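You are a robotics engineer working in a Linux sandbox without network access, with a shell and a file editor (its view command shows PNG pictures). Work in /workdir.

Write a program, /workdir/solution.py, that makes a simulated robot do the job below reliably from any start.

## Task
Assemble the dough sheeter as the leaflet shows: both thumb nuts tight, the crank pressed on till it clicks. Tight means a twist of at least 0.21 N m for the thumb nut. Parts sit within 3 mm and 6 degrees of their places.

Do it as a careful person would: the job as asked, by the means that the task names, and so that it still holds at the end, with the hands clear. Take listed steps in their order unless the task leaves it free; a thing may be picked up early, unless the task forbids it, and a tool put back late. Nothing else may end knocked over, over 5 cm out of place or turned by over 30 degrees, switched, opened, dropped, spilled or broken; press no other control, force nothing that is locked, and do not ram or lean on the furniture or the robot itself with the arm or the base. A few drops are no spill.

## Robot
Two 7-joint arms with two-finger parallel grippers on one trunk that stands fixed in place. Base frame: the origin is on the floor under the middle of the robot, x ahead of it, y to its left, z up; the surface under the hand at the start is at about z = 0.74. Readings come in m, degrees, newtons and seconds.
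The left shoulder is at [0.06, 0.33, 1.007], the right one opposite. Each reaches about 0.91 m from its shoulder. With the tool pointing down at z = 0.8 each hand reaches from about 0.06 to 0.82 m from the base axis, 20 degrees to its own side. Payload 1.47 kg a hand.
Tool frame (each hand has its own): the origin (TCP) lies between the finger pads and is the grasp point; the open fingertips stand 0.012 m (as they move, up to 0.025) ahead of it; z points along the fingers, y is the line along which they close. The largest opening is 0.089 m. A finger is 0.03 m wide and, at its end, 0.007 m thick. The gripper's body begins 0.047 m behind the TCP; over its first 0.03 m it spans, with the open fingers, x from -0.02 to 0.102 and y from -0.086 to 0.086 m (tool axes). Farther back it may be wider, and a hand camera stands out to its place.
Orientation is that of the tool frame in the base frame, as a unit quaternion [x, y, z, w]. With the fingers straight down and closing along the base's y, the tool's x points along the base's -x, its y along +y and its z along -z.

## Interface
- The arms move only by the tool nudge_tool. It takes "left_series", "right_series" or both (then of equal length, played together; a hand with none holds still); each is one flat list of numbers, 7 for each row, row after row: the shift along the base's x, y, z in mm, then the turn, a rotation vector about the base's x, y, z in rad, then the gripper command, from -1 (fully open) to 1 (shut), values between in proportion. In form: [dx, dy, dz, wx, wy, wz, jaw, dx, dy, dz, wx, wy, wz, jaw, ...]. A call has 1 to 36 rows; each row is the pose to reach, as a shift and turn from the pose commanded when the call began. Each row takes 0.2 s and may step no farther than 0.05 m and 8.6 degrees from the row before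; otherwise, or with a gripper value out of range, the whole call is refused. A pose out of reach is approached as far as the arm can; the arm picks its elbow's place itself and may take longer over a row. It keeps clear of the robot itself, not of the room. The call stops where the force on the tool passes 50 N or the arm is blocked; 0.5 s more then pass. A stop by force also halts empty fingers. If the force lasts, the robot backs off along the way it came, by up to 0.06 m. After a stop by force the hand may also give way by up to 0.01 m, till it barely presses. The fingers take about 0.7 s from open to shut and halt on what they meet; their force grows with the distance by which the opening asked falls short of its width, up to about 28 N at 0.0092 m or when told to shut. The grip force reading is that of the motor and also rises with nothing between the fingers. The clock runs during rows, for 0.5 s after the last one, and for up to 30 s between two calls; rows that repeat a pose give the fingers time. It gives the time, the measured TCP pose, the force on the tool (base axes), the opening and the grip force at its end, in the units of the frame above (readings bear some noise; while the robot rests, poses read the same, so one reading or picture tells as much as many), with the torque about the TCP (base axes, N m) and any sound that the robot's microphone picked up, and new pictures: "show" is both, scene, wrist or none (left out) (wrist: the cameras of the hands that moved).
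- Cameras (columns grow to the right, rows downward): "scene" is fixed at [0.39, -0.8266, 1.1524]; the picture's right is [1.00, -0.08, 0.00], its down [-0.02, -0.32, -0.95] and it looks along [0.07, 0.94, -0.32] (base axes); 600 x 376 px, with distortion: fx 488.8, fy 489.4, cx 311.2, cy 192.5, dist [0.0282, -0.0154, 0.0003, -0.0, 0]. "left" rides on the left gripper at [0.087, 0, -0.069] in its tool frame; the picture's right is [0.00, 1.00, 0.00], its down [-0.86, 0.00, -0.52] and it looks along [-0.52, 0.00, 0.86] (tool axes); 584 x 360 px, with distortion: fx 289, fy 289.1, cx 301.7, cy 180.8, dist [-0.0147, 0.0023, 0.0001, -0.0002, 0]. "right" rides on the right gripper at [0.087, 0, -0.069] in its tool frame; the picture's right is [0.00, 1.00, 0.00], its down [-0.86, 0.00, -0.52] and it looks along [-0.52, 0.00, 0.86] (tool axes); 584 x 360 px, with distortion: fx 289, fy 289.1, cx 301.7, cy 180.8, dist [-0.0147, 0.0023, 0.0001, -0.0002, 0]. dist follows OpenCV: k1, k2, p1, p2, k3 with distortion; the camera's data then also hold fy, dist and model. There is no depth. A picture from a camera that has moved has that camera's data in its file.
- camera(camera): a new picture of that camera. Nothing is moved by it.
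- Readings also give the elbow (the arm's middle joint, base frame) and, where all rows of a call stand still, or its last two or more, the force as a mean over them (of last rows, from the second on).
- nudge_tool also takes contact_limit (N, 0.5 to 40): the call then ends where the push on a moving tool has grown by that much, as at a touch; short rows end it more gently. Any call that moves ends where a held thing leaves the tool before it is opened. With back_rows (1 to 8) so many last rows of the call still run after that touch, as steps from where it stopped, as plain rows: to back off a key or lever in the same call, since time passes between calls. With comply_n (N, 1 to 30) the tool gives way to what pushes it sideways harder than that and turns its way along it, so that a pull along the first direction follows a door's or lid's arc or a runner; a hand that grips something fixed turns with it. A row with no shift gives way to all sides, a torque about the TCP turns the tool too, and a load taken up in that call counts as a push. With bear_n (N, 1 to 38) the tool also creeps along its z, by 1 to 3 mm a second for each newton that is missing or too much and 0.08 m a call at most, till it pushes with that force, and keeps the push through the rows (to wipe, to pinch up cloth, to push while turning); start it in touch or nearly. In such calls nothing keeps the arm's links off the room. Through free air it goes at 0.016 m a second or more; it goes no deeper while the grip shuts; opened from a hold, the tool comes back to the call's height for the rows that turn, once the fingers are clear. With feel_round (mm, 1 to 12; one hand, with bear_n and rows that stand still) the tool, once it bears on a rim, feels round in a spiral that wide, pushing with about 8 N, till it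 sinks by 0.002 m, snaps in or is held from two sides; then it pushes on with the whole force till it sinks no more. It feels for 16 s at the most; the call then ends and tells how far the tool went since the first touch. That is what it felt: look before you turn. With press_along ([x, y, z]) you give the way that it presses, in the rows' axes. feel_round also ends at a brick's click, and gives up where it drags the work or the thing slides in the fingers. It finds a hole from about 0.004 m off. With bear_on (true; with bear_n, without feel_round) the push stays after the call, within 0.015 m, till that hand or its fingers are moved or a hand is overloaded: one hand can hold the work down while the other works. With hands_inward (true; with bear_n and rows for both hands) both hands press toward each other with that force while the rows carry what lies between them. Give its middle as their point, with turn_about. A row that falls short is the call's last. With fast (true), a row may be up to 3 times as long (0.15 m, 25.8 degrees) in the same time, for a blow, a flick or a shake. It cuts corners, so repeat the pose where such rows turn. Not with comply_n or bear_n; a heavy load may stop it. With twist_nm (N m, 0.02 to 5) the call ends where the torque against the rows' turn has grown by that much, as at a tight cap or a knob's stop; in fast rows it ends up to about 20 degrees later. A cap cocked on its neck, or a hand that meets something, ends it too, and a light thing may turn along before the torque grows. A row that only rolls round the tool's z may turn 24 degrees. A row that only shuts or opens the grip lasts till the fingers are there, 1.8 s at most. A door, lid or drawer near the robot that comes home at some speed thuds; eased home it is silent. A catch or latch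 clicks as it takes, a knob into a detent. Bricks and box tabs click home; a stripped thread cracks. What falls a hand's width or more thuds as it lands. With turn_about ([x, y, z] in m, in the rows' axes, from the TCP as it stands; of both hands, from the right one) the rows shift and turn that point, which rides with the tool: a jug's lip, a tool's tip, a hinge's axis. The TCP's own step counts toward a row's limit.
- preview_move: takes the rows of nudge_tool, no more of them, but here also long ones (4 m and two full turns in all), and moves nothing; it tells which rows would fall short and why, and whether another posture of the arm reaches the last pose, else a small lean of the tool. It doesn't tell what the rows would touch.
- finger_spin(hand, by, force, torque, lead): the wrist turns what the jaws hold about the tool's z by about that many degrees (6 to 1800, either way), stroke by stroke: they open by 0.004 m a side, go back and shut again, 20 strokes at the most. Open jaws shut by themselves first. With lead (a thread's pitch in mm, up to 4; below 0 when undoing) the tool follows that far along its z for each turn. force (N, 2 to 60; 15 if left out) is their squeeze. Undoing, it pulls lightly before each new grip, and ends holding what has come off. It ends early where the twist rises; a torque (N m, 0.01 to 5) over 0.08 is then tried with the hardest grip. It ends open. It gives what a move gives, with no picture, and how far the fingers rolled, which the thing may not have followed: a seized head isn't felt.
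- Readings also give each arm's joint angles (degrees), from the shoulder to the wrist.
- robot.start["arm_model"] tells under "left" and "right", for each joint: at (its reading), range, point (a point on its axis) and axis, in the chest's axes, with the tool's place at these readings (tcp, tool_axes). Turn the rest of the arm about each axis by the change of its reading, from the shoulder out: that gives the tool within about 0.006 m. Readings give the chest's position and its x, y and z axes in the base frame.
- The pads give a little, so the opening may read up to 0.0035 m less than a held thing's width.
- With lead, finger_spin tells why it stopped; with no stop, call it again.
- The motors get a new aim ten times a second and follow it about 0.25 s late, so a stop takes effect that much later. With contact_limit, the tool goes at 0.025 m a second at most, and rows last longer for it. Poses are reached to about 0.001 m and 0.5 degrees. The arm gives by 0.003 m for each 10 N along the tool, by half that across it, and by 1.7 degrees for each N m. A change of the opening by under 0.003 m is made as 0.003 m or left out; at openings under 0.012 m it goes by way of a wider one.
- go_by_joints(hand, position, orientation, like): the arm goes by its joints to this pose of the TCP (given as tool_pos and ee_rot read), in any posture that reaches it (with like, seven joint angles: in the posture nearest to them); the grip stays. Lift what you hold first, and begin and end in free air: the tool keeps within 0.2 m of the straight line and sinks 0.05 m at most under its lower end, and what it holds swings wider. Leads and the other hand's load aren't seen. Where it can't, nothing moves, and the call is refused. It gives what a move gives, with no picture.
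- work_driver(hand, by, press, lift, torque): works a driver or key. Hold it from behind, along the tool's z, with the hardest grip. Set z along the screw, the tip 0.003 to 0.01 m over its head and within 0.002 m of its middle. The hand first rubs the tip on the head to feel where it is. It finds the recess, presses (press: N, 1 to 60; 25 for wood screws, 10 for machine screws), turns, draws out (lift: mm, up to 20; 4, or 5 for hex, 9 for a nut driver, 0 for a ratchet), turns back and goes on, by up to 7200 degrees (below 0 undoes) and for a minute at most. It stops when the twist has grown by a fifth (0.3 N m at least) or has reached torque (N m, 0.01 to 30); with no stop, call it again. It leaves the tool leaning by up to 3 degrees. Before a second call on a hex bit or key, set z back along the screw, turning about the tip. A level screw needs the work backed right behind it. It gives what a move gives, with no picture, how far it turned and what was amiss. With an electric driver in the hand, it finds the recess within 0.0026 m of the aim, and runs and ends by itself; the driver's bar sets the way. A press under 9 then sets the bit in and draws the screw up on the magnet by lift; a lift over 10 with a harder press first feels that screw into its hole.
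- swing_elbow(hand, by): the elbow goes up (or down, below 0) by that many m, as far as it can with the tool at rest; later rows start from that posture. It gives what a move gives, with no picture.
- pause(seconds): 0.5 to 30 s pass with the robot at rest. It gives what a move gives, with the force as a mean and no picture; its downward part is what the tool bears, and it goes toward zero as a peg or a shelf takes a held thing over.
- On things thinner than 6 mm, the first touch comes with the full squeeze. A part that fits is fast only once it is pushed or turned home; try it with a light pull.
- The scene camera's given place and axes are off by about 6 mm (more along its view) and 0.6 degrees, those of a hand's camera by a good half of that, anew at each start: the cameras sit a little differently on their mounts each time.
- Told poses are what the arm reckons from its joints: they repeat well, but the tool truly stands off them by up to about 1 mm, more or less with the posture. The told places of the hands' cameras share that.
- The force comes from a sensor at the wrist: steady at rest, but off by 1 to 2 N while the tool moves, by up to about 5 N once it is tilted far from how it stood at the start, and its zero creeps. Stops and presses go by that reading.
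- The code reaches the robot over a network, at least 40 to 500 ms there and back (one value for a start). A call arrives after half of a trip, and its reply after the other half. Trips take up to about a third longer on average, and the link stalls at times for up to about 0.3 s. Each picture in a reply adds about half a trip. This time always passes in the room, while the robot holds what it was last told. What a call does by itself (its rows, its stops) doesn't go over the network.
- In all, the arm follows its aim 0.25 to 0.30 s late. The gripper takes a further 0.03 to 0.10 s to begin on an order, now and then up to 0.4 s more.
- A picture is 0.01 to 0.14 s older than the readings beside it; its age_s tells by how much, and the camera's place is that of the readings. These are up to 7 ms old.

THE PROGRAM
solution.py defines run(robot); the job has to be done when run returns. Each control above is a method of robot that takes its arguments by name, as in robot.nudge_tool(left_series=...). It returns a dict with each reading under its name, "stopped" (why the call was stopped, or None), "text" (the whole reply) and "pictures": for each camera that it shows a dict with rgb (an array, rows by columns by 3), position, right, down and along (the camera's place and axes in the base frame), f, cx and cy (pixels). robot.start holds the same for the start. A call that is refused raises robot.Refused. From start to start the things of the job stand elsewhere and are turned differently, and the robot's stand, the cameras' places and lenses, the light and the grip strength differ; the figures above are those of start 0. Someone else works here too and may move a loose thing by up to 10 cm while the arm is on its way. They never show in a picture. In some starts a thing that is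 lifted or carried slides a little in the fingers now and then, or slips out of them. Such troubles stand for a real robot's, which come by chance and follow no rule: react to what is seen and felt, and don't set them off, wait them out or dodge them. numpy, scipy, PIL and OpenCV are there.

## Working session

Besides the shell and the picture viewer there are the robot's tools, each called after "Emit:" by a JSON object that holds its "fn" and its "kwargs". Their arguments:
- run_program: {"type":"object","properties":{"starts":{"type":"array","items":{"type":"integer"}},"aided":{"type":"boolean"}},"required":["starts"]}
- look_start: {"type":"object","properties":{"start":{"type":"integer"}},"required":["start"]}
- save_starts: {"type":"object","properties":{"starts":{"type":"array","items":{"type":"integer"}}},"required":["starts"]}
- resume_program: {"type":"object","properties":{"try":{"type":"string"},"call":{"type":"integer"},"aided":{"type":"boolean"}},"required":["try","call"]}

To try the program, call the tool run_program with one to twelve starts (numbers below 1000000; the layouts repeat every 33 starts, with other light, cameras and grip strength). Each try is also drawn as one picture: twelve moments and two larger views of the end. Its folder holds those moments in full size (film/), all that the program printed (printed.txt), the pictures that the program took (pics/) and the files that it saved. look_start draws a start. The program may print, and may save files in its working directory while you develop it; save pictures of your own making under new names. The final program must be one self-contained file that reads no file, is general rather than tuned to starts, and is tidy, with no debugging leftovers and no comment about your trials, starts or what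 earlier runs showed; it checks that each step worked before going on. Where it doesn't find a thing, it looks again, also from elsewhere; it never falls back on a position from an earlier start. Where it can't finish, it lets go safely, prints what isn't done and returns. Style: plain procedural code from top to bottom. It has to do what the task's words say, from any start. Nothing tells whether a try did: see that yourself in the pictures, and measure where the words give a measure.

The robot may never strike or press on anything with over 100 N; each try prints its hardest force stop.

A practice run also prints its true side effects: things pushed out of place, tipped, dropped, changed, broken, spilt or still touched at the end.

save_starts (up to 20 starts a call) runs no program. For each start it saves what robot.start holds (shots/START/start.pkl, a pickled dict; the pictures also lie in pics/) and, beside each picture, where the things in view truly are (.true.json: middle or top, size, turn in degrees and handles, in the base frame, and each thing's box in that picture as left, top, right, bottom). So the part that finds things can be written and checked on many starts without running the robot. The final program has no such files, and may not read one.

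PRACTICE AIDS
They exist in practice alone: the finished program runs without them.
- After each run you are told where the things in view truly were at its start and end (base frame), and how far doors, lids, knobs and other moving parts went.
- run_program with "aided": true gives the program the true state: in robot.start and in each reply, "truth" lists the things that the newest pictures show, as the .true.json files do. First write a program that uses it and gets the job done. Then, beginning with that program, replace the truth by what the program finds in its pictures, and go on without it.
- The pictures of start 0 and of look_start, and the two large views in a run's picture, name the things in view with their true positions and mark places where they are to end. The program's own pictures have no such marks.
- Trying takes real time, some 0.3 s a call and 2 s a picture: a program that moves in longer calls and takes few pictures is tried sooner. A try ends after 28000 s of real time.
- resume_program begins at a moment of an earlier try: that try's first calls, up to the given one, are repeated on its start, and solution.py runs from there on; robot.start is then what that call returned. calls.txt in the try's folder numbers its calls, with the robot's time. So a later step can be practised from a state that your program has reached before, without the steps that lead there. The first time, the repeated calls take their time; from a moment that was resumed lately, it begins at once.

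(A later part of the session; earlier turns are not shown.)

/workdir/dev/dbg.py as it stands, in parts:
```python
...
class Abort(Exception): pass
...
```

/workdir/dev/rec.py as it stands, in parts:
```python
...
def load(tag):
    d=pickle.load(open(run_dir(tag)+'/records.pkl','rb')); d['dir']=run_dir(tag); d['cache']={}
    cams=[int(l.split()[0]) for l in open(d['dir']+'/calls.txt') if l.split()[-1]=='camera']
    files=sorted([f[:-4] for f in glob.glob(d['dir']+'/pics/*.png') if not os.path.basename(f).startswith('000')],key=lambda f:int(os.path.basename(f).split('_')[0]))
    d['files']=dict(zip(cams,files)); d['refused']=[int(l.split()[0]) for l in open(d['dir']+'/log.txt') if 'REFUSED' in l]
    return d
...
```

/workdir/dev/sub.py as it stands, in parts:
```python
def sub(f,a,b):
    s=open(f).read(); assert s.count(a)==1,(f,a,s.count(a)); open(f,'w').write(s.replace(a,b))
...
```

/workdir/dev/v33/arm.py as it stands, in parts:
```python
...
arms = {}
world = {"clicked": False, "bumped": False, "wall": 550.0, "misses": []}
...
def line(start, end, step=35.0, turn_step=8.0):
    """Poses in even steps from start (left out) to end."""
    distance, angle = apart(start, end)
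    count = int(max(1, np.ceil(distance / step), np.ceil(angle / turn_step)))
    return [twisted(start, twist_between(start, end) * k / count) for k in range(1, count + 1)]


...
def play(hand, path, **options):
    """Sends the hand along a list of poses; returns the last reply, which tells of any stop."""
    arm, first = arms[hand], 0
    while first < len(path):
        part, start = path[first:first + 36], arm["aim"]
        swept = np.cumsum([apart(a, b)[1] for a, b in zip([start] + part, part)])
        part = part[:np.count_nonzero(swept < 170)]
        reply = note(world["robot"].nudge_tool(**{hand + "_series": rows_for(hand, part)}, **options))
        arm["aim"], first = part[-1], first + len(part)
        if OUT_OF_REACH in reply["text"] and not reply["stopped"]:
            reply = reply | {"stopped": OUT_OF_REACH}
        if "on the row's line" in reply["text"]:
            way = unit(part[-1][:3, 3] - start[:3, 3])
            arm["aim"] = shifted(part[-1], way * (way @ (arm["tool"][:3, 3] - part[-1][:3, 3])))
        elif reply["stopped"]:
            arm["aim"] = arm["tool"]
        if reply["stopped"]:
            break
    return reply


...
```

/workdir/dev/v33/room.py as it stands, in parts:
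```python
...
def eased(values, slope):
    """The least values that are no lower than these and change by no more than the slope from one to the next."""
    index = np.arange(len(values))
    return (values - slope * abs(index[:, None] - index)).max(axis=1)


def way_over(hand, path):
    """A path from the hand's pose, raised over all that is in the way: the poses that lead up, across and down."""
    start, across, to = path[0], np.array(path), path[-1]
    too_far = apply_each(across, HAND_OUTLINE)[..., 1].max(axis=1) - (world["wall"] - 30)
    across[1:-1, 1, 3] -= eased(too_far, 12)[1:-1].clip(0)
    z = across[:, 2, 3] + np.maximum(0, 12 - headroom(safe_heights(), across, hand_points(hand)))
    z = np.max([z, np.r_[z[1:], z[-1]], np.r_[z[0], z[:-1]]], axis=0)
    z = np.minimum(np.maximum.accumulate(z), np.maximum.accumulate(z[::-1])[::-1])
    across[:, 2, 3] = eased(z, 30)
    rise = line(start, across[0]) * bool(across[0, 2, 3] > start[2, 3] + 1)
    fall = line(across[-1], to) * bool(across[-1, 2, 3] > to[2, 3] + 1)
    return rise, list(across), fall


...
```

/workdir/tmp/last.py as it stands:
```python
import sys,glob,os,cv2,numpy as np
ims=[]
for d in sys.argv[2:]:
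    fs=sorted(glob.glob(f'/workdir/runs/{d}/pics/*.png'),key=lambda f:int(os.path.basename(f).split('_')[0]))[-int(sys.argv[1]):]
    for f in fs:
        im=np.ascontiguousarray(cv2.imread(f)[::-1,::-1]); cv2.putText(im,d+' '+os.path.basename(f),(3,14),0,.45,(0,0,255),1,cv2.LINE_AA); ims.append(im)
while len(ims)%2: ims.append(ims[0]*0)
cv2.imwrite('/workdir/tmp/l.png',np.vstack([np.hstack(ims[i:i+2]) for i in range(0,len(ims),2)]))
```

```bash
cd /workdir/runs/035_start1001; awk '$2>1690' calls.txt | awk '{printf "%s:%s:%s ", $1,$2,substr($4,1,5)} END {print ""}'; ls pics/*.png | sort -t/ -k2 -n | tail -16 | tr '\n' ' '; python3 /workdir/tmp/last.py 14 035_start1001; python3 -c "
import cv2; im=cv2.imread('/workdir/tmp/l.png'); h=im.shape[0]//7; 
import numpy as np
t=[im[i*h:(i+1)*h,j*584:(j+1)*584] for i in range(7) for j in range(2)]+[im[:h,:584]*0]
cv2.imwrite('/workdir/tmp/l.png',cv2.resize(np.vstack([np.hstack(t[i:i+3]) for i in range(0,15,3)]),None,fx=.8,fy=.8,interpolation=cv2.INTER_AREA))"
```

```text
668:1693.6:nudge 669:1695.9:nudge 670:1696.4:camer 671:1698.2:nudge 672:1700.8:nudge 673:1702.4:nudge 674:1704.0:nudge 675:1706.5:nudge 676:1707.1:previ 677:1710.2:nudge 678:1710.6:camer 679:1714.0:nudge 680:1714.5:camer 681:1716.8:nudge 682:1719.9:nudge 683:1720.4:previ 684:1725.0:nudge 685:1727.0:nudge 686:1730.9:nudge 687:1733.4:nudge 688:1736.0:nudge 689:1739.7:nudge 690:1741.0:nudge 691:1742.6:nudge 692:1744.0:nudge 693:1745.7:nudge 694:1747.8:nudge 695:1748.3:previ 696:1752.4:nudge 697:1753.6:nudge 698:1755.0:nudge 699:1755.9:previ 700:1759.3:nudge 701:1759.9:camer 702:1761.5:previ 703:1765.5:nudge 704:1765.9:camer 705:1767.8:previ 706:1774.0:nudge 707:1774.4:camer 708:1776.4:previ 709:1779.2:nudge 710:1781.2:nudge 711:1781.6:camer 712:1782.6:previ 713:1787.4:nudge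 714:1787.8:camer 715:1800.4:previ 716:1803.9:nudge 717:1806.5:nudge 718:1807.0:camer 719:1808.9:nudge 720:1811.5:nudge 721:1813.8:nudge 722:1815.3:nudge 723:1818.0:nudge 724:1818.6:previ 725:1825.0:nudge 726:1825.4:camer 727:1826.8:previ 728:1832.4:nudge 729:1835.3:nudge 730:1836.0:camer 731:1837.8:nudge 732:1839.3:nudge 733:1840.1:previ 734:1842.0:nudge 735:1842.7:previ 736:1844.7:nudge 737:1845.2:camer 738:1846.1:previ 739:1851.0:nudge 740:1851.5:camer 741:1863.5:previ 742:1868.9:nudge 743:1870.5:nudge 744:1871.0:camer 745:1872.8:nudge 746:1875.4:nudge 747:1877.0:nudge 748:1878.5:nudge 749:1881.5:nudge 750:1882.1:previ 751:1888.7:nudge 752:1889.2:camer 753:1892.8:nudge 754:1893.3:camer 755:1895.6:nudge 756:1898.0:nudge 757:1916.5:nudge 758:1918.6:nudge 759:1919.9:nudge 760:1921.5:nudge 761:1922.2:previ 762:1924.9:nudge 763:1927.0:nudge 764:1927.5:camer 765:1928.9:previ 766:1934.1:nudge 
pics/739_right.png pics/741_right.png pics/763_right.png pics/766_right.png pics/769_right.png pics/773_right.png pics/776_right.png pics/780_right.png pics/788_right.png pics/792_right.png pics/800_right.png pics/803_right.png pics/807_right.png pics/815_right.png pics/817_right.png pics/827_right.png 
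```

View /workdir/tmp/l.png

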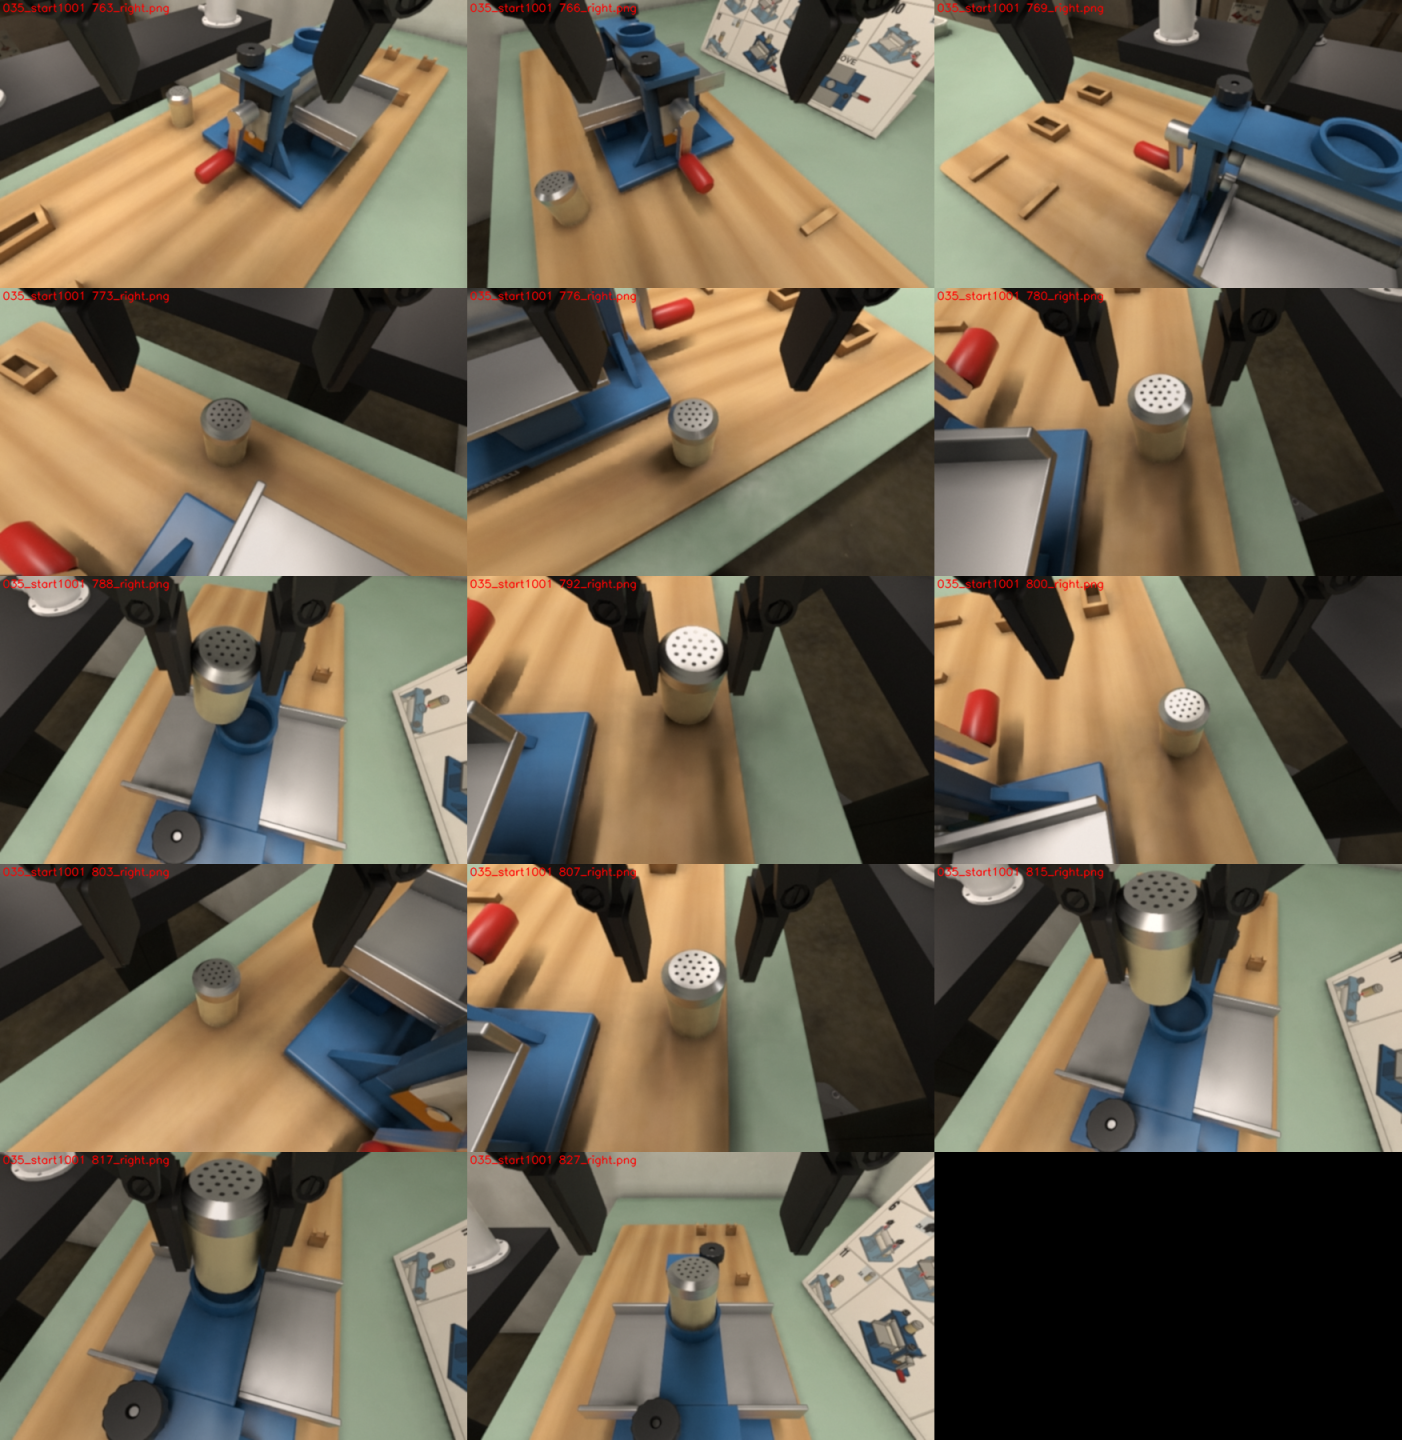

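```bash
cd /workdir/dev; export OMP_NUM_THREADS=1 OPENBLAS_NUM_THREADS=1; python3 - <<'E'
from sub import *
sub('room.py','''    across[1:-1, 1, 3] -= eased(too_far, 12)[1:-1].clip(0)
''','''    from_ends = np.minimum(np.arange(len(path)), np.arange(len(path))[::-1])
    across[:, 1, 3] -= eased(too_far, 12).clip(0, 20 * from_ends)
''')
sub('arm.py','''    arm, first = arms[hand], 0
    while first''','''    arm, first = arms[hand], 0
    path = [T for start, end in zip([arm["aim"]] + path, path) for T in line(start, end, 48, 8.4)]
    while first''')
E
grep -n "play(" *.py | grep -E "^(arm|room|job|find|plan|see)"; sed -n '/^def twist_between/,/^def swing/p' geo.py; sed -n '/^def apart/,/^$/p' geo.py
cat > inj.py <<'E'
def find(*a): log('survey done',world['wall']); raise Abort()
E
./mk.sh dbg inj
```

```text
arm.py:92:def play(hand, path, **options):
arm.py:115:    return play(hand, line(arms[hand]["aim"], to, step) + [to] * rest, **options)
arm.py:120:    return play(hand, [arms[hand]["aim"]] * 2)
job.py:48:            play(hand, rise + list(path[:count]), contact_limit=5)
job.py:306:        play(hand, [start] + line(start, shifted(start, way), 4), contact_limit=14)
room.py:213:        reply, path = play(hand, path[:count]), path[count:]
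room.py:231:            reply = play(hand, fall + [to] * rest, contact_limit=8)
def twist_between(A, B):
    return np.r_[B[:3, 3] - A[:3, 3], rotvec(B[:3, :3] @ A[:3, :3].T)]


def apart(A, B):
    """Distance in mm and angle in degrees between two poses."""
    twist = twist_between(A, B)
    return np.linalg.norm(twist[:3]), np.degrees(np.linalg.norm(twist[3:]))


def swing(a, b):
def apart(A, B):
    """Distance in mm and angle in degrees between two poses."""
    twist = twist_between(A, B)
    return np.linalg.norm(twist[:3]), np.degrees(np.linalg.norm(twist[3:]))

2362 /workdir/solution.py
```

```bash
cd /workdir; python3 - <<'E'
import pickle,glob,numpy as np
R=[]
for f in glob.glob('/workdir/shots/*/start.pkl'):
    s=pickle.load(open(f,'rb')); n=int(f.split('/')[-2]); R.append((s['left_tool_pos'][1],n,s['left_elbow'][1],s['left_tool_pos'][0],s['right_tool_pos'][1],s['right_tool_pos'][0]))
for r in sorted(R,reverse=True): print(r[1],r[1]%33,np.round(r[:1]+r[2:],2))
E
```

```text
32 32 [ 0.57  0.24  0.24 -0.06  0.39]
24 24 [0.54 0.28 0.39 0.01 0.51]
1004 14 [0.51 0.24 0.34 0.04 0.46]
21 21 [0.47 0.22 0.4  0.01 0.46]
10 10 [ 0.46  0.22  0.39 -0.05  0.46]
7 7 [0.45 0.32 0.45 0.   0.46]
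12 12 [ 0.45  0.29  0.43 -0.01  0.46]
17 17 [0.44 0.25 0.46 0.03 0.46]
14 14 [0.41 0.26 0.41 0.02 0.46]
6 6 [0.41 0.22 0.35 0.03 0.39]
15 15 [ 0.4   0.28  0.42 -0.02  0.46]
0 0 [ 0.37  0.21  0.36 -0.02  0.46]
1 1 [ 0.35  0.1   0.47 -0.04  0.55]
19 19 [ 0.34  0.46  0.45 -0.04  0.46]
29 29 [ 0.34  0.18  0.41 -0.07  0.46]
27 27 [ 0.33  0.21  0.53 -0.12  0.45]
11 11 [ 0.31  0.43  0.43 -0.07  0.46]
13 13 [ 0.3   0.45  0.5  -0.09  0.38]
8 8 [ 0.29  0.54  0.36 -0.14  0.44]
25 25 [ 0.28  0.47  0.44 -0.18  0.43]
26 26 [ 0.28  0.49  0.41 -0.08  0.52]
3 3 [ 0.27  0.45  0.38 -0.08  0.5 ]
30 30 [ 0.25  0.43  0.39 -0.1   0.45]
16 16 [ 0.25  0.45  0.39 -0.08  0.38]
2 2 [ 0.24  0.39  0.39 -0.15  0.44]
20 20 [ 0.22  0.38  0.41 -0.12  0.37]
28 28 [ 0.2   0.37  0.42 -0.19  0.42]
22 22 [ 0.2   0.38  0.42 -0.15  0.44]
31 31 [ 0.19  0.37  0.42 -0.15  0.44]
18 18 [ 0.18  0.36  0.43 -0.19  0.34]
5 5 [ 0.18  0.36  0.43 -0.15  0.36]
23 23 [ 0.14  0.41  0.36 -0.16  0.35]
4 4 [ 0.14  0.41  0.36 -0.13  0.37]
9 9 [ 0.09  0.31  0.45 -0.26  0.38]
```

Emit:
{"fn": "save_starts", "kwargs": {"starts": [602,618,626,635,651,659,668,684,692,701,717,725,604,601,606,608,611,613,615,620]}}

```text
shots/602: start.pkl, pics/000_scene.true.json, pics/000_right.true.json, pics/000_left.true.json
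shots/618: start.pkl, pics/000_scene.true.json, pics/000_right.true.json, pics/000_left.true.json
shots/626: start.pkl, pics/000_scene.true.json, pics/000_right.true.json, pics/000_left.true.json
shots/635: start.pkl, pics/000_scene.true.json, pics/000_right.true.json, pics/000_left.true.json
shots/651: start.pkl, pics/000_scene.true.json, pics/000_right.true.json, pics/000_left.true.json
shots/659: start.pkl, pics/000_scene.true.json, pics/000_right.true.json, pics/000_left.true.json
shots/668: start.pkl, pics/000_scene.true.json, pics/000_right.true.json, pics/000_left.true.json
shots/684: start.pkl, pics/000_scene.true.json, pics/000_right.true.json, pics/000_left.true.json
shots/692: start.pkl, pics/000_scene.true.json, pics/000_right.true.json, pics/000_left.true.json
shots/701: start.pkl, pics/000_scene.true.json, pics/000_right.true.json, pics/000_left.true.json
shots/717: start.pkl, pics/000_scene.true.json, pics/000_right.true.json, pics/000_left.true.json
shots/725: start.pkl, pics/000_scene.true.json, pics/000_right.true.json, pics/000_left.true.json
shots/604: start.pkl, pics/000_scene.true.json, pics/000_right.true.json, pics/000_left.true.json
shots/601: start.pkl, pics/000_scene.true.json, pics/000_right.true.json, pics/000_left.true.json
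shots/606: start.pkl, pics/000_scene.true.json, pics/000_right.true.json, pics/000_left.true.json
shots/608: start.pkl, pics/000_scene.true.json, pics/000_right.true.json, pics/000_left.true.json
shots/611: start.pkl, pics/000_scene.true.json, pics/000_right.true.json, pics/000_left.true.json
shots/613: start.pkl, pics/000_scene.true.json, pics/000_right.true.json, pics/000_left.true.json
shots/615: start.pkl, pics/000_scene.true.json, pics/000_right.true.json, pics/000_left.true.json
shots/620: start.pkl, pics/000_scene.true.json, pics/000_right.true.json, pics/000_left.true.json
```

Emit:
{"fn": "save_starts", "kwargs": {"starts": [598,599,603,612,617,621,631,632,636,645,650,654,619,597,607,610,624,605,600,595]}}

```text
shots/598: start.pkl, pics/000_scene.true.json, pics/000_right.true.json, pics/000_left.true.json
shots/599: start.pkl, pics/000_scene.true.json, pics/000_right.true.json, pics/000_left.true.json
shots/603: start.pkl, pics/000_scene.true.json, pics/000_right.true.json, pics/000_left.true.json
shots/612: start.pkl, pics/000_scene.true.json, pics/000_right.true.json, pics/000_left.true.json
shots/617: start.pkl, pics/000_scene.true.json, pics/000_right.true.json, pics/000_left.true.json
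shots/621: start.pkl, pics/000_scene.true.json, pics/000_right.true.json, pics/000_left.true.json
shots/631: start.pkl, pics/000_scene.true.json, pics/000_right.true.json, pics/000_left.true.json
shots/632: start.pkl, pics/000_scene.true.json, pics/000_right.true.json, pics/000_left.true.json
shots/636: start.pkl, pics/000_scene.true.json, pics/000_right.true.json, pics/000_left.true.json
shots/645: start.pkl, pics/000_scene.true.json, pics/000_right.true.json, pics/000_left.true.json
shots/650: start.pkl, pics/000_scene.true.json, pics/000_right.true.json, pics/000_left.true.json
shots/654: start.pkl, pics/000_scene.true.json, pics/000_right.true.json, pics/000_left.true.json
shots/619: start.pkl, pics/000_scene.true.json, pics/000_right.true.json, pics/000_left.true.json
shots/597: start.pkl, pics/000_scene.true.json, pics/000_right.true.json, pics/000_left.true.json
shots/607: start.pkl, pics/000_scene.true.json, pics/000_right.true.json, pics/000_left.true.json
shots/610: start.pkl, pics/000_scene.true.json, pics/000_right.true.json, pics/000_left.true.json
shots/624: start.pkl, pics/000_scene.true.json, pics/000_right.true.json, pics/000_left.true.json
shots/605: start.pkl, pics/000_scene.true.json, pics/000_right.true.json, pics/000_left.true.json
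shots/600: start.pkl, pics/000_scene.true.json, pics/000_right.true.json, pics/000_left.true.json
shots/595: start.pkl, pics/000_scene.true.json, pics/000_right.true.json, pics/000_left.true.json
```

```bash
cd /workdir; python3 - <<'E'
import pickle,glob,numpy as np
R=[]
for f in glob.glob('/workdir/shots/*/start.pkl'):
    s=pickle.load(open(f,'rb')); n=int(f.split('/')[-2])
    t=[t for g in glob.glob(f[:-9]+'pics/*.true.json') for t in (lambda j: j if isinstance(j,list) else j.get('things',[]))(__import__('json').load(open(g))) if t['name']=='sheeter frame']
    fy=t[0]['centre'][1] if t else np.nan
    R.append((n%33,n,*s['left_tool_pos'],s['left_elbow'][1],*s['right_tool_pos'],fy+.62))
for r in sorted(R):
    if r[1]>33: print(r[0],r[1],np.round(r[2:],2))
E
```

```text
1 595 [ 0.37  0.27  1.11  0.53  0.38 -0.09  1.08  0.65]
3 597 [ 0.42  0.26  1.01  0.44  0.38 -0.1   1.06  0.6 ]
4 598 [ 0.34  0.2   1.12  0.44  0.45 -0.12  1.04  0.55]
4 631 [ 0.41  0.21  1.07  0.38  0.37 -0.13  1.08  0.55]
5 599 [ 0.37  0.11  1.07  0.38  0.4  -0.24  1.05  0.55]
5 632 [ 0.44  0.15  1.06  0.35  0.36 -0.16  1.12  0.55]
6 600 [0.42 0.4  1.09 0.22 0.39 0.03 1.06 0.65]
7 601 [0.39 0.53 1.1  0.26 0.46 0.02 1.07 0.75]
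8 602 [ 0.35  0.18  1.1   0.45  0.37 -0.12  1.08  0.65]
8 635 [ 0.39  0.25  1.12  0.41  0.38 -0.09  1.08  0.65]
8 668 [ 0.41  0.22  1.09  0.48  0.44 -0.13  1.04  0.65]
8 701 [ 0.34  0.19  1.11  0.46  0.44 -0.14  1.05  0.65]
9 603 [ 0.38  0.08  1.09  0.34  0.48 -0.28  1.01  0.55]
9 636 [ 0.38  0.09  1.09  0.36  0.41 -0.29  1.06  0.55]
10 604 [0.35 0.4  1.11 0.23 0.46 0.02 1.02 0.65]
11 605 [ 0.38  0.26  1.12  0.43  0.39 -0.06  1.1   0.65]
12 606 [ 0.44  0.46  1.06  0.29  0.39 -0.04  1.1   0.65]
13 607 [ 0.42  0.2   1.05  0.38  0.43 -0.18  1.07  0.6 ]
14 608 [0.37 0.47 1.03 0.26 0.39 0.07 1.11 0.7 ]
14 1004 [0.34 0.51 1.12 0.24 0.46 0.04 1.03 0.7 ]
16 610 [ 0.39  0.25  1.12  0.44  0.38 -0.09  1.08  0.7 ]
17 611 [ 0.4   0.38  1.11  0.27  0.46 -0.02  1.03  0.7 ]
18 612 [ 0.44  0.13  1.05  0.35  0.35 -0.18  1.11  0.55]
18 645 [ 0.45  0.12  1.01  0.32  0.34 -0.19  1.11  0.55]
19 613 [ 0.4   0.24  1.07  0.48  0.45 -0.1   1.05  0.65]
21 615 [0.42 0.49 1.05 0.24 0.39 0.03 1.09 0.65]
23 617 [ 0.42  0.19  1.03  0.42  0.37 -0.13  1.08  0.55]
23 650 [ 0.41  0.21  1.04  0.38  0.43 -0.18  1.05  0.55]
24 618 [0.33 0.49 1.12 0.24 0.46 0.02 1.05 0.75]
24 651 [0.43 0.51 1.12 0.28 0.38 0.08 1.1  0.75]
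24 684 [0.43 0.47 1.03 0.26 0.39 0.07 1.1  0.75]
24 717 [0.37 0.53 1.11 0.25 0.38 0.08 1.06 0.75]
25 619 [ 0.36  0.16  1.11  0.43  0.38 -0.09  1.06  0.65]
26 620 [ 0.49  0.4   1.01  0.32  0.39 -0.05  1.1   0.65]
27 621 [ 0.38  0.27  1.07  0.4   0.38 -0.09  1.1   0.55]
27 654 [ 0.4   0.23  1.05  0.39  0.46 -0.06  1.02  0.55]
30 624 [ 0.39  0.24  1.11  0.5   0.38 -0.1   1.1   0.6 ]
32 626 [ 0.34  0.19  1.1   0.45  0.46 -0.07  1.01  0.65]
32 659 [ 0.4   0.23  1.1   0.42  0.46 -0.06  1.02  0.65]
32 692 [ 0.39  0.25  1.09  0.51  0.38 -0.1   1.11  0.65]
32 725 [ 0.38  0.26  1.12  0.52  0.46 -0.08  1.03  0.65]
```

Emit:
{"fn": "run_program", "kwargs": {"starts": [1004,601,32,595,725,624,598,603,626,617], "aided": true}}

```text
start 1004: the program ran to its end; ended at 119 s after 69 calls; force stops 0; side effects: none; picture: runs/039_start1004/film.png
truly, at the start (base frame, m): bottom bearing middle [0.391, 0.287, 0.761], turned -11.0 degrees; bottom bearing middle [0.276, 0.199, 0.749], turned 176.0 degrees; middle bearing middle [0.259, 0.349, 0.751], turned -123.0 degrees; middle bearing middle [0.315, 0.309, 0.772], turned 79.0 degrees; top bearing middle [0.41, 0.522, 0.757], turned 121.0 degrees; top bearing middle [0.354, 0.514, 0.76], turned 152.0 degrees; white roller middle [0.494, 0.36, 0.779], turned 0.0 degrees; steel roller middle [0.564, 0.349, 0.779], turned 0.0 degrees; feed plate middle [0.446, -0.362, 0.758], turned 83.0 degrees; feed plate middle [0.31, -0.264, 0.77], turned 88.0 degrees; top bridge middle [0.568, -0.22, 0.77], turned -90.0 degrees; flour duster middle [0.497, -0.091, 0.78], turned 172.0 degrees; thumb nut middle [0.335, 0.435, 0.76], turned 39.0 degrees; thumb nut middle [0.318, -0.037, 0.76], turned -112.0 degrees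; crank handle middle [0.353, -0.105, 0.763], turned 0.0 degrees; sheeter frame middle [0.475, 0.08, 0.825], turned -90.0 degrees
truly, at the end (base frame, m): bottom bearing middle [0.391, 0.287, 0.761], turned -11.0 degrees; bottom bearing middle [0.276, 0.199, 0.749], turned 176.0 degrees; middle bearing middle [0.259, 0.349, 0.751], turned -123.0 degrees; middle bearing middle [0.315, 0.309, 0.772], turned 79.0 degrees; top bearing middle [0.41, 0.522, 0.757], turned 121.0 degrees; top bearing middle [0.354, 0.514, 0.76], turned 152.0 degrees; white roller middle [0.494, 0.36, 0.779], turned 0.0 degrees; steel roller middle [0.564, 0.349, 0.779], turned 0.0 degrees; feed plate middle [0.446, -0.362, 0.758], turned 83.0 degrees; feed plate middle [0.31, -0.264, 0.77], turned 88.0 degrees; top bridge middle [0.568, -0.22, 0.77], turned -90.0 degrees; flour duster middle [0.497, -0.091, 0.78], turned 172.0 degrees; thumb nut middle [0.335, 0.435, 0.76], turned 39.0 degrees; thumb nut middle [0.318, -0.037, 0.76], turned -112.0 degrees; crank handle middle [0.353, -0.105, 0.763], turned 0.0 degrees; sheeter frame middle [0.475, 0.08, 0.825], turned -90.0 degrees
aborted

start 601: the program ran to its end; ended at 103 s after 66 calls; force stops 0; side effects: none; picture: runs/039_start601/film.png
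truly, at the start (base frame, m): bottom bearing middle [0.549, 0.139, 0.761], turned 79.0 degrees; bottom bearing middle [0.231, 0.278, 0.756], turned 121.0 degrees; middle bearing middle [0.346, 0.43, 0.772], turned 2.0 degrees; middle bearing middle [0.381, 0.324, 0.772], turned -43.0 degrees; top bearing middle [0.287, 0.272, 0.765], turned 137.0 degrees; top bearing middle [0.258, 0.529, 0.765], turned -90.0 degrees; white roller middle [0.444, 0.41, 0.779], turned 0.0 degrees; steel roller middle [0.514, 0.399, 0.779], turned 0.0 degrees; feed plate middle [0.418, -0.307, 0.765], turned -90.0 degrees; feed plate middle [0.283, -0.305, 0.758], turned 6.0 degrees; top bridge middle [0.518, -0.17, 0.77], turned -90.0 degrees; flour duster middle [0.604, 0.055, 0.758], turned -93.0 degrees; thumb nut middle [0.306, 0.488, 0.76], turned 71.0 degrees; thumb nut middle [0.249, 0.125, 0.76], turned -135.0 degrees; crank handle middle [0.303, -0.055, 0.763], turned 0.0 degrees; sheeter frame middle [0.425, 0.13, 0.825], turned -90.0 degrees
truly, at the end (base frame, m): bottom bearing middle [0.549, 0.139, 0.761], turned 79.0 degrees; bottom bearing middle [0.231, 0.278, 0.756], turned 121.0 degrees; middle bearing middle [0.346, 0.43, 0.772], turned 2.0 degrees; middle bearing middle [0.381, 0.324, 0.772], turned -43.0 degrees; top bearing middle [0.287, 0.272, 0.765], turned 137.0 degrees; top bearing middle [0.258, 0.529, 0.765], turned -90.0 degrees; white roller middle [0.444, 0.41, 0.779], turned 0.0 degrees; steel roller middle [0.514, 0.399, 0.779], turned 0.0 degrees; feed plate middle [0.418, -0.307, 0.765], turned -90.0 degrees; feed plate middle [0.283, -0.305, 0.758], turned 6.0 degrees; top bridge middle [0.518, -0.17, 0.77], turned -90.0 degrees; flour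 duster middle [0.604, 0.055, 0.758], turned -93.0 degrees; thumb nut middle [0.306, 0.488, 0.76], turned 71.0 degrees; thumb nut middle [0.249, 0.125, 0.76], turned -135.0 degrees; crank handle middle [0.303, -0.055, 0.763], turned 0.0 degrees; sheeter frame middle [0.425, 0.13, 0.825], turned -90.0 degrees
aborted

start 32: the program ran to its end; ended at 119 s after 77 calls; force stops 0; side effects: none; picture: runs/039_start32/film.png
truly, at the start (base frame, m): bottom bearing middle [0.475, 0.102, 0.761], turned -1.0 degrees; bottom bearing middle [0.471, 0.401, 0.761], turned 175.0 degrees; middle bearing middle [0.498, 0.297, 0.772], turned -95.0 degrees; middle bearing middle [0.532, 0.358, 0.772], turned 166.0 degrees; top bearing middle [0.405, 0.175, 0.751], turned -51.0 degrees; top bearing middle [0.532, 0.482, 0.751], turned -98.0 degrees; white roller middle [0.644, 0.31, 0.779], turned 0.0 degrees; steel roller middle [0.714, 0.299, 0.779], turned 0.0 degrees; feed plate middle [0.625, -0.31, 0.772], turned -90.0 degrees; feed plate middle [0.477, -0.409, 0.758], turned 144.0 degrees; top bridge middle [0.718, -0.27, 0.77], turned -90.0 degrees; flour duster middle [0.487, -0.053, 0.78], turned -116.0 degrees; thumb nut middle [0.52, 0.188, 0.76], turned 172.0 degrees; thumb nut middle [0.534, -0.268, 0.76], turned -101.0 degrees; crank handle middle [0.503, -0.155, 0.763], turned 0.0 degrees; sheeter frame middle [0.625, 0.03, 0.825], turned -90.0 degrees
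truly, at the end (base frame, m): bottom bearing middle [0.475, 0.102, 0.761], turned -1.0 degrees; bottom bearing middle [0.471, 0.401, 0.761], turned 175.0 degrees; middle bearing middle [0.498, 0.297, 0.772], turned -95.0 degrees; middle bearing middle [0.532, 0.358, 0.772], turned 166.0 degrees; top bearing middle [0.405, 0.175, 0.751], turned -51.0 degrees; top bearing middle [0.532, 0.482, 0.751], turned -98.0 degrees; white roller middle [0.644, 0.31, 0.779], turned 0.0 degrees; steel roller middle [0.714, 0.299, 0.779], turned 0.0 degrees; feed plate middle [0.625, -0.31, 0.772], turned -90.0 degrees; feed plate middle [0.477, -0.409, 0.758], turned 144.0 degrees; top bridge middle [0.718, -0.27, 0.77], turned -90.0 degrees; flour duster middle [0.487, -0.053, 0.78], turned -116.0 degrees; thumb nut middle [0.52, 0.188, 0.76], turned 172.0 degrees; thumb nut middle [0.534, -0.268, 0.76], turned -101.0 degrees; crank handle middle [0.503, -0.155, 0.763], turned 0.0 degrees; sheeter frame middle [0.625, 0.03, 0.825], turned -90.0 degrees
aborted

start 595: the program ran to its end; ended at 116 s after 80 calls; force stops 0; side effects: none; picture: runs/039_start595/film.png
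truly, at the start (base frame, m): bottom bearing middle [0.287, 0.181, 0.761], turned 3.0 degrees; bottom bearing middle [0.291, 0.43, 0.761], turned 139.0 degrees; middle bearing middle [0.224, 0.297, 0.757], turned -83.0 degrees; middle bearing middle [0.405, 0.176, 0.772], turned -103.0 degrees; top bearing middle [0.574, 0.255, 0.753], turned 176.0 degrees; top bearing middle [0.253, 0.346, 0.765], turned 0.0 degrees; white roller middle [0.444, 0.31, 0.779], turned 0.0 degrees; steel roller middle [0.514, 0.299, 0.779], turned 0.0 degrees; feed plate middle [0.419, -0.375, 0.771], turned 88.0 degrees; feed plate middle [0.32, -0.31, 0.772], turned -90.0 degrees; top bridge middle [0.518, -0.27, 0.77], turned -90.0 degrees; flour duster middle [0.273, -0.014, 0.78], turned 61.0 degrees; thumb nut middle [0.338, 0.236, 0.76], turned -106.0 degrees; thumb nut middle [0.308, 0.058, 0.76], turned -143.0 degrees; crank handle middle [0.303, -0.155, 0.763], turned 0.0 degrees; sheeter frame middle [0.425, 0.03, 0.825], turned -90.0 degrees
truly, at the end (base frame, m): bottom bearing middle [0.287, 0.181, 0.761], turned 3.0 degrees; bottom bearing middle [0.291, 0.43, 0.761], turned 139.0 degrees; middle bearing middle [0.224, 0.297, 0.757], turned -83.0 degrees; middle bearing middle [0.405, 0.176, 0.772], turned -103.0 degrees; top bearing middle [0.574, 0.255, 0.753], turned 176.0 degrees; top bearing middle [0.253, 0.346, 0.765], turned 0.0 degrees; white roller middle [0.444, 0.31, 0.779], turned 0.0 degrees; steel roller middle [0.514, 0.299, 0.779], turned 0.0 degrees; feed plate middle [0.419, -0.375, 0.771], turned 88.0 degrees; feed plate middle [0.32, -0.31, 0.772], turned -90.0 degrees; top bridge middle [0.518, -0.27, 0.77], turned -90.0 degrees; flour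 duster middle [0.273, -0.014, 0.78], turned 61.0 degrees; thumb nut middle [0.338, 0.236, 0.76], turned -106.0 degrees; thumb nut middle [0.308, 0.058, 0.76], turned -143.0 degrees; crank handle middle [0.303, -0.155, 0.763], turned 0.0 degrees; sheeter frame middle [0.425, 0.03, 0.825], turned -90.0 degrees
aborted

start 725: the program ran to its end; ended at 126 s after 78 calls; force stops 0; side effects: none; picture: runs/039_start725/film.png
truly, at the start (base frame, m): bottom bearing middle [0.475, 0.102, 0.761], turned -1.0 degrees; bottom bearing middle [0.471, 0.401, 0.761], turned 176.0 degrees; middle bearing middle [0.498, 0.297, 0.772], turned -95.0 degrees; middle bearing middle [0.532, 0.358, 0.772], turned 166.0 degrees; top bearing middle [0.405, 0.175, 0.751], turned -51.0 degrees; top bearing middle [0.532, 0.482, 0.751], turned -98.0 degrees; white roller middle [0.644, 0.31, 0.779], turned 0.0 degrees; steel roller middle [0.714, 0.299, 0.779], turned 0.0 degrees; feed plate middle [0.625, -0.31, 0.772], turned -90.0 degrees; feed plate middle [0.477, -0.408, 0.758], turned 144.0 degrees; top bridge middle [0.718, -0.27, 0.77], turned -90.0 degrees; flour duster middle [0.487, -0.053, 0.78], turned -115.0 degrees; thumb nut middle [0.52, 0.188, 0.76], turned 172.0 degrees; thumb nut middle [0.534, -0.268, 0.76], turned -101.0 degrees; crank handle middle [0.503, -0.155, 0.763], turned 0.0 degrees; sheeter frame middle [0.625, 0.03, 0.825], turned -90.0 degrees
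truly, at the end (base frame, m): bottom bearing middle [0.475, 0.102, 0.761], turned -1.0 degrees; bottom bearing middle [0.471, 0.401, 0.761], turned 176.0 degrees; middle bearing middle [0.498, 0.297, 0.772], turned -95.0 degrees; middle bearing middle [0.532, 0.358, 0.772], turned 166.0 degrees; top bearing middle [0.405, 0.175, 0.751], turned -51.0 degrees; top bearing middle [0.532, 0.482, 0.751], turned -98.0 degrees; white roller middle [0.644, 0.31, 0.779], turned 0.0 degrees; steel roller middle [0.714, 0.299, 0.779], turned 0.0 degrees; feed plate middle [0.625, -0.31, 0.772], turned -90.0 degrees; feed plate middle [0.477, -0.408, 0.758], turned 144.0 degrees; top bridge middle [0.718, -0.27, 0.77], turned -90.0 degrees; flour duster middle [0.487, -0.053, 0.78], turned -115.0 degrees; thumb nut middle [0.52, 0.188, 0.76], turned 172.0 degrees; thumb nut middle [0.534, -0.268, 0.76], turned -101.0 degrees; crank handle middle [0.503, -0.155, 0.763], turned 0.0 degrees; sheeter frame middle [0.625, 0.03, 0.825], turned -90.0 degrees
aborted

start 624: the program ran to its end; ended at 141 s after 81 calls; force stops 0; side effects: none; picture: runs/039_start624/film.png
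truly, at the start (base frame, m): bottom bearing middle [0.507, 0.227, 0.761], turned -113.0 degrees; bottom bearing middle [0.45, 0.425, 0.751], turned -179.0 degrees; middle bearing middle [0.547, 0.389, 0.772], turned 71.0 degrees; middle bearing middle [0.397, 0.291, 0.772], turned 135.0 degrees; top bearing middle [0.379, 0.372, 0.759], turned -91.0 degrees; top bearing middle [0.472, 0.311, 0.765], turned 26.0 degrees; white roller middle [0.594, 0.26, 0.779], turned 0.0 degrees; steel roller middle [0.664, 0.249, 0.779], turned 0.0 degrees; feed plate middle [0.454, -0.423, 0.771], turned -78.0 degrees; feed plate middle [0.424, -0.303, 0.77], turned 174.0 degrees; top bridge middle [0.668, -0.32, 0.77], turned -90.0 degrees; flour duster middle [0.725, -0.102, 0.768], turned -150.0 degrees; thumb nut middle [0.432, 0.11, 0.76], turned 132.0 degrees; thumb nut middle [0.378, 0.171, 0.754], turned -90.0 degrees; crank handle middle [0.453, -0.205, 0.763], turned 0.0 degrees; sheeter frame middle [0.575, -0.02, 0.825], turned -90.0 degrees
truly, at the end (base frame, m): bottom bearing middle [0.507, 0.227, 0.761], turned -113.0 degrees; bottom bearing middle [0.45, 0.425, 0.751], turned -179.0 degrees; middle bearing middle [0.547, 0.389, 0.772], turned 71.0 degrees; middle bearing middle [0.397, 0.291, 0.772], turned 135.0 degrees; top bearing middle [0.379, 0.372, 0.759], turned -91.0 degrees; top bearing middle [0.472, 0.311, 0.765], turned 26.0 degrees; white roller middle [0.594, 0.26, 0.779], turned 0.0 degrees; steel roller middle [0.664, 0.249, 0.779], turned 0.0 degrees; feed plate middle [0.454, -0.423, 0.771], turned -78.0 degrees; feed plate middle [0.424, -0.303, 0.77], turned 174.0 degrees; top bridge middle [0.668, -0.32, 0.77], turned -90.0 degrees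; flour duster middle [0.725, -0.102, 0.768], turned -150.0 degrees; thumb nut middle [0.432, 0.11, 0.76], turned 132.0 degrees; thumb nut middle [0.378, 0.171, 0.754], turned -90.0 degrees; crank handle middle [0.453, -0.205, 0.763], turned 0.0 degrees; sheeter frame middle [0.575, -0.02, 0.825], turned -90.0 degrees
aborted

start 598: the program ran to its end; ended at 155 s after 95 calls; force stops 0; side effects: none; picture: runs/039_start598/film.png
truly, at the start (base frame, m): bottom bearing middle [0.682, 0.16, 0.751], turned -37.0 degrees; bottom bearing middle [0.363, 0.347, 0.761], turned 54.0 degrees; middle bearing middle [0.469, 0.395, 0.751], turned -71.0 degrees; middle bearing middle [0.41, 0.241, 0.772], turned -104.0 degrees; top bearing middle [0.353, 0.001, 0.765], turned 65.0 degrees; top bearing middle [0.457, 0.127, 0.765], turned -16.0 degrees; white roller middle [0.544, 0.21, 0.779], turned 0.0 degrees; steel roller middle [0.614, 0.199, 0.779], turned 0.0 degrees; feed plate middle [0.525, -0.41, 0.772], turned -90.0 degrees; feed plate middle [0.412, -0.458, 0.77], turned 2.0 degrees; top bridge middle [0.618, -0.37, 0.77], turned -90.0 degrees; flour duster middle [0.392, -0.175, 0.78], turned 136.0 degrees; thumb nut middle [0.388, 0.056, 0.76], turned -74.0 degrees; thumb nut middle [0.391, 0.116, 0.76], turned 45.0 degrees; crank handle middle [0.403, -0.255, 0.763], turned 0.0 degrees; sheeter frame middle [0.525, -0.07, 0.825], turned -90.0 degrees
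truly, at the end (base frame, m): bottom bearing middle [0.682, 0.16, 0.751], turned -37.0 degrees; bottom bearing middle [0.363, 0.347, 0.761], turned 54.0 degrees; middle bearing middle [0.469, 0.395, 0.751], turned -71.0 degrees; middle bearing middle [0.41, 0.241, 0.772], turned -104.0 degrees; top bearing middle [0.353, 0.001, 0.765], turned 65.0 degrees; top bearing middle [0.457, 0.127, 0.765], turned -16.0 degrees; white roller middle [0.544, 0.21, 0.779], turned 0.0 degrees; steel roller middle [0.614, 0.199, 0.779], turned 0.0 degrees; feed plate middle [0.525, -0.41, 0.772], turned -90.0 degrees; feed plate middle [0.412, -0.458, 0.77], turned 2.0 degrees; top bridge middle [0.618, -0.37, 0.77], turned -90.0 degrees; flour duster middle [0.392, -0.175, 0.78], turned 136.0 degrees; thumb nut middle [0.388, 0.056, 0.76], turned -74.0 degrees; thumb nut middle [0.391, 0.116, 0.76], turned 45.0 degrees; crank handle middle [0.403, -0.255, 0.763], turned 0.0 degrees; sheeter frame middle [0.525, -0.07, 0.825], turned -90.0 degrees
aborted

start 603: the program ran to its end; ended at 114 s after 91 calls; force stops 0; side effects: none; picture: runs/039_start603/film.png
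truly, at the start (base frame, m): bottom bearing middle [0.28, -0.043, 0.756], turned -104.0 degrees; bottom bearing middle [0.301, 0.24, 0.761], turned 124.0 degrees; middle bearing middle [0.629, 0.061, 0.757], turned -41.0 degrees; middle bearing middle [0.487, 0.077, 0.772], turned -82.0 degrees; top bearing middle [0.337, 0.091, 0.765], turned -86.0 degrees; top bearing middle [0.416, 0.099, 0.765], turned -113.0 degrees; white roller middle [0.494, 0.21, 0.779], turned 0.0 degrees; steel roller middle [0.564, 0.199, 0.779], turned 0.0 degrees; feed plate middle [0.475, -0.41, 0.772], turned -90.0 degrees; feed plate middle [0.347, -0.465, 0.77], turned 172.0 degrees; top bridge middle [0.568, -0.37, 0.77], turned -90.0 degrees; flour duster middle [0.5, -0.239, 0.78], turned 63.0 degrees; thumb nut middle [0.305, 0.001, 0.76], turned 57.0 degrees; thumb nut middle [0.285, -0.368, 0.753], turned 117.0 degrees; crank handle middle [0.353, -0.255, 0.763], turned 0.0 degrees; sheeter frame middle [0.475, -0.07, 0.825], turned -90.0 degrees
truly, at the end (base frame, m): bottom bearing middle [0.28, -0.043, 0.756], turned -104.0 degrees; bottom bearing middle [0.301, 0.24, 0.761], turned 124.0 degrees; middle bearing middle [0.629, 0.061, 0.757], turned -41.0 degrees; middle bearing middle [0.487, 0.077, 0.772], turned -82.0 degrees; top bearing middle [0.337, 0.091, 0.765], turned -86.0 degrees; top bearing middle [0.416, 0.099, 0.765], turned -113.0 degrees; white roller middle [0.494, 0.21, 0.779], turned 0.0 degrees; steel roller middle [0.564, 0.199, 0.779], turned 0.0 degrees; feed plate middle [0.475, -0.41, 0.772], turned -90.0 degrees; feed plate middle [0.347, -0.465, 0.77], turned 172.0 degrees; top bridge middle [0.568, -0.37, 0.77], turned -90.0 degrees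; flour duster middle [0.5, -0.239, 0.78], turned 63.0 degrees; thumb nut middle [0.305, 0.001, 0.76], turned 57.0 degrees; thumb nut middle [0.285, -0.368, 0.753], turned 117.0 degrees; crank handle middle [0.353, -0.255, 0.763], turned 0.0 degrees; sheeter frame middle [0.475, -0.07, 0.825], turned -90.0 degrees
aborted

start 626: the program ran to its end; ended at 149 s after 78 calls; force stops 0; side effects: none; picture: runs/039_start626/film.png
truly, at the start (base frame, m): bottom bearing middle [0.475, 0.102, 0.761], turned -1.0 degrees; bottom bearing middle [0.471, 0.401, 0.761], turned 176.0 degrees; middle bearing middle [0.498, 0.297, 0.772], turned -95.0 degrees; middle bearing middle [0.532, 0.358, 0.772], turned 166.0 degrees; top bearing middle [0.405, 0.175, 0.751], turned -51.0 degrees; top bearing middle [0.532, 0.482, 0.751], turned -98.0 degrees; white roller middle [0.644, 0.31, 0.779], turned 0.0 degrees; steel roller middle [0.714, 0.299, 0.779], turned 0.0 degrees; feed plate middle [0.625, -0.31, 0.772], turned -90.0 degrees; feed plate middle [0.477, -0.408, 0.758], turned 144.0 degrees; top bridge middle [0.718, -0.27, 0.77], turned -90.0 degrees; flour duster middle [0.487, -0.053, 0.78], turned -115.0 degrees; thumb nut middle [0.52, 0.188, 0.76], turned 172.0 degrees; thumb nut middle [0.534, -0.268, 0.76], turned -101.0 degrees; crank handle middle [0.503, -0.155, 0.763], turned 0.0 degrees; sheeter frame middle [0.625, 0.03, 0.825], turned -90.0 degrees
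truly, at the end (base frame, m): bottom bearing middle [0.475, 0.102, 0.761], turned -1.0 degrees; bottom bearing middle [0.471, 0.401, 0.761], turned 176.0 degrees; middle bearing middle [0.498, 0.297, 0.772], turned -95.0 degrees; middle bearing middle [0.532, 0.358, 0.772], turned 166.0 degrees; top bearing middle [0.405, 0.175, 0.751], turned -51.0 degrees; top bearing middle [0.532, 0.482, 0.751], turned -98.0 degrees; white roller middle [0.644, 0.31, 0.779], turned 0.0 degrees; steel roller middle [0.714, 0.299, 0.779], turned 0.0 degrees; feed plate middle [0.625, -0.31, 0.772], turned -90.0 degrees; feed plate middle [0.477, -0.408, 0.758], turned 144.0 degrees; top bridge middle [0.718, -0.27, 0.77], turned -90.0 degrees; flour duster middle [0.487, -0.053, 0.78], turned -115.0 degrees; thumb nut middle [0.52, 0.188, 0.76], turned 172.0 degrees; thumb nut middle [0.534, -0.268, 0.76], turned -101.0 degrees; crank handle middle [0.503, -0.155, 0.763], turned 0.0 degrees; sheeter frame middle [0.625, 0.03, 0.825], turned -90.0 degrees
aborted

start 617: the program ran to its end; ended at 119 s after 93 calls; force stops 0; side effects: none; picture: runs/039_start617/film.png
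truly, at the start (base frame, m): bottom bearing middle [0.257, 0.073, 0.761], turned 115.0 degrees; bottom bearing middle [0.289, -0.17, 0.761], turned 130.0 degrees; middle bearing middle [0.385, 0.118, 0.772], turned 112.0 degrees; middle bearing middle [0.273, 0.243, 0.772], turned 127.0 degrees; top bearing middle [0.313, 0.318, 0.765], turned -38.0 degrees; top bearing middle [0.585, 0.1, 0.751], turned 47.0 degrees; white roller middle [0.444, 0.21, 0.779], turned 0.0 degrees; steel roller middle [0.514, 0.199, 0.779], turned 0.0 degrees; feed plate middle [0.425, -0.41, 0.772], turned -90.0 degrees; feed plate middle [0.296, -0.467, 0.771], turned 79.0 degrees; top bridge middle [0.518, -0.37, 0.77], turned -90.0 degrees; flour duster middle [0.612, -0.018, 0.758], turned -92.0 degrees; thumb nut middle [0.23, -0.045, 0.748], turned 123.0 degrees; thumb nut middle [0.297, -0.113, 0.76], turned -14.0 degrees; crank handle middle [0.303, -0.255, 0.763], turned 0.0 degrees; sheeter frame middle [0.425, -0.07, 0.825], turned -90.0 degrees
truly, at the end (base frame, m): bottom bearing middle [0.257, 0.073, 0.761], turned 115.0 degrees; bottom bearing middle [0.289, -0.17, 0.761], turned 130.0 degrees; middle bearing middle [0.385, 0.118, 0.772], turned 112.0 degrees; middle bearing middle [0.273, 0.243, 0.772], turned 127.0 degrees; top bearing middle [0.313, 0.318, 0.765], turned -38.0 degrees; top bearing middle [0.585, 0.1, 0.751], turned 47.0 degrees; white roller middle [0.444, 0.21, 0.779], turned 0.0 degrees; steel roller middle [0.514, 0.199, 0.779], turned 0.0 degrees; feed plate middle [0.425, -0.41, 0.772], turned -90.0 degrees; feed plate middle [0.296, -0.467, 0.771], turned 79.0 degrees; top bridge middle [0.518, -0.37, 0.77], turned -90.0 degrees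; flour duster middle [0.612, -0.018, 0.758], turned -92.0 degrees; thumb nut middle [0.23, -0.045, 0.748], turned 123.0 degrees; thumb nut middle [0.297, -0.113, 0.76], turned -14.0 degrees; crank handle middle [0.303, -0.255, 0.763], turned 0.0 degrees; sheeter frame middle [0.425, -0.07, 0.825], turned -90.0 degrees
aborted
```

```bash
cd /workdir/runs; for d in 039_start*; do echo "== $d $(grep -cE 'refind frame' $d/log.txt) $(grep -E 'ELBOW' $d/log.txt | awk '{print $NF}' | sort -n | head -1) $(grep -E 'travel|look_at|REFUSED|>>|by_joints|straighten|survey done' $d/log.txt | awk '{printf "%s:%s%s ",$1,$3,($3==">>"||$3=="REFUSED"?$4:"")}')"; done
```

```text
== 039_start1004 6  11:>>swing_elbow 15:>>swing_elbow 41:>>swing_elbow 65:>>swing_elbow 69:survey 
== 039_start32 6  11:by_joints 16:>>swing_elbow 21:>>swing_elbow 47:>>swing_elbow 77:survey 
== 039_start595 6  5:>>swing_elbow 8:by_joints 16:>>swing_elbow 21:>>swing_elbow 47:>>swing_elbow 77:>>swing_elbow 80:survey 
== 039_start598 6  7:by_joints 16:>>swing_elbow 21:by_joints 25:>>swing_elbow 95:survey 
== 039_start601 6  11:>>swing_elbow 15:>>swing_elbow 41:>>swing_elbow 66:survey 
== 039_start603 6  1:>>swing_elbow 21:>>swing_elbow 25:by_joints 30:>>swing_elbow 91:survey 
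== 039_start617 6  5:>>swing_elbow 8:by_joints 17:>>swing_elbow 23:>>swing_elbow 47:>>swing_elbow 85:by_joints 93:survey 
== 039_start624 6  5:>>swing_elbow 8:by_joints 16:>>swing_elbow 23:>>swing_elbow 49:>>swing_elbow 81:survey 
== 039_start626 6  5:>>swing_elbow 8:by_joints 17:>>swing_elbow 22:>>swing_elbow 48:>>swing_elbow 78:survey 
== 039_start725 6  5:>>swing_elbow 8:by_joints 16:>>swing_elbow 22:>>swing_elbow 48:>>swing_elbow 78:survey 
```

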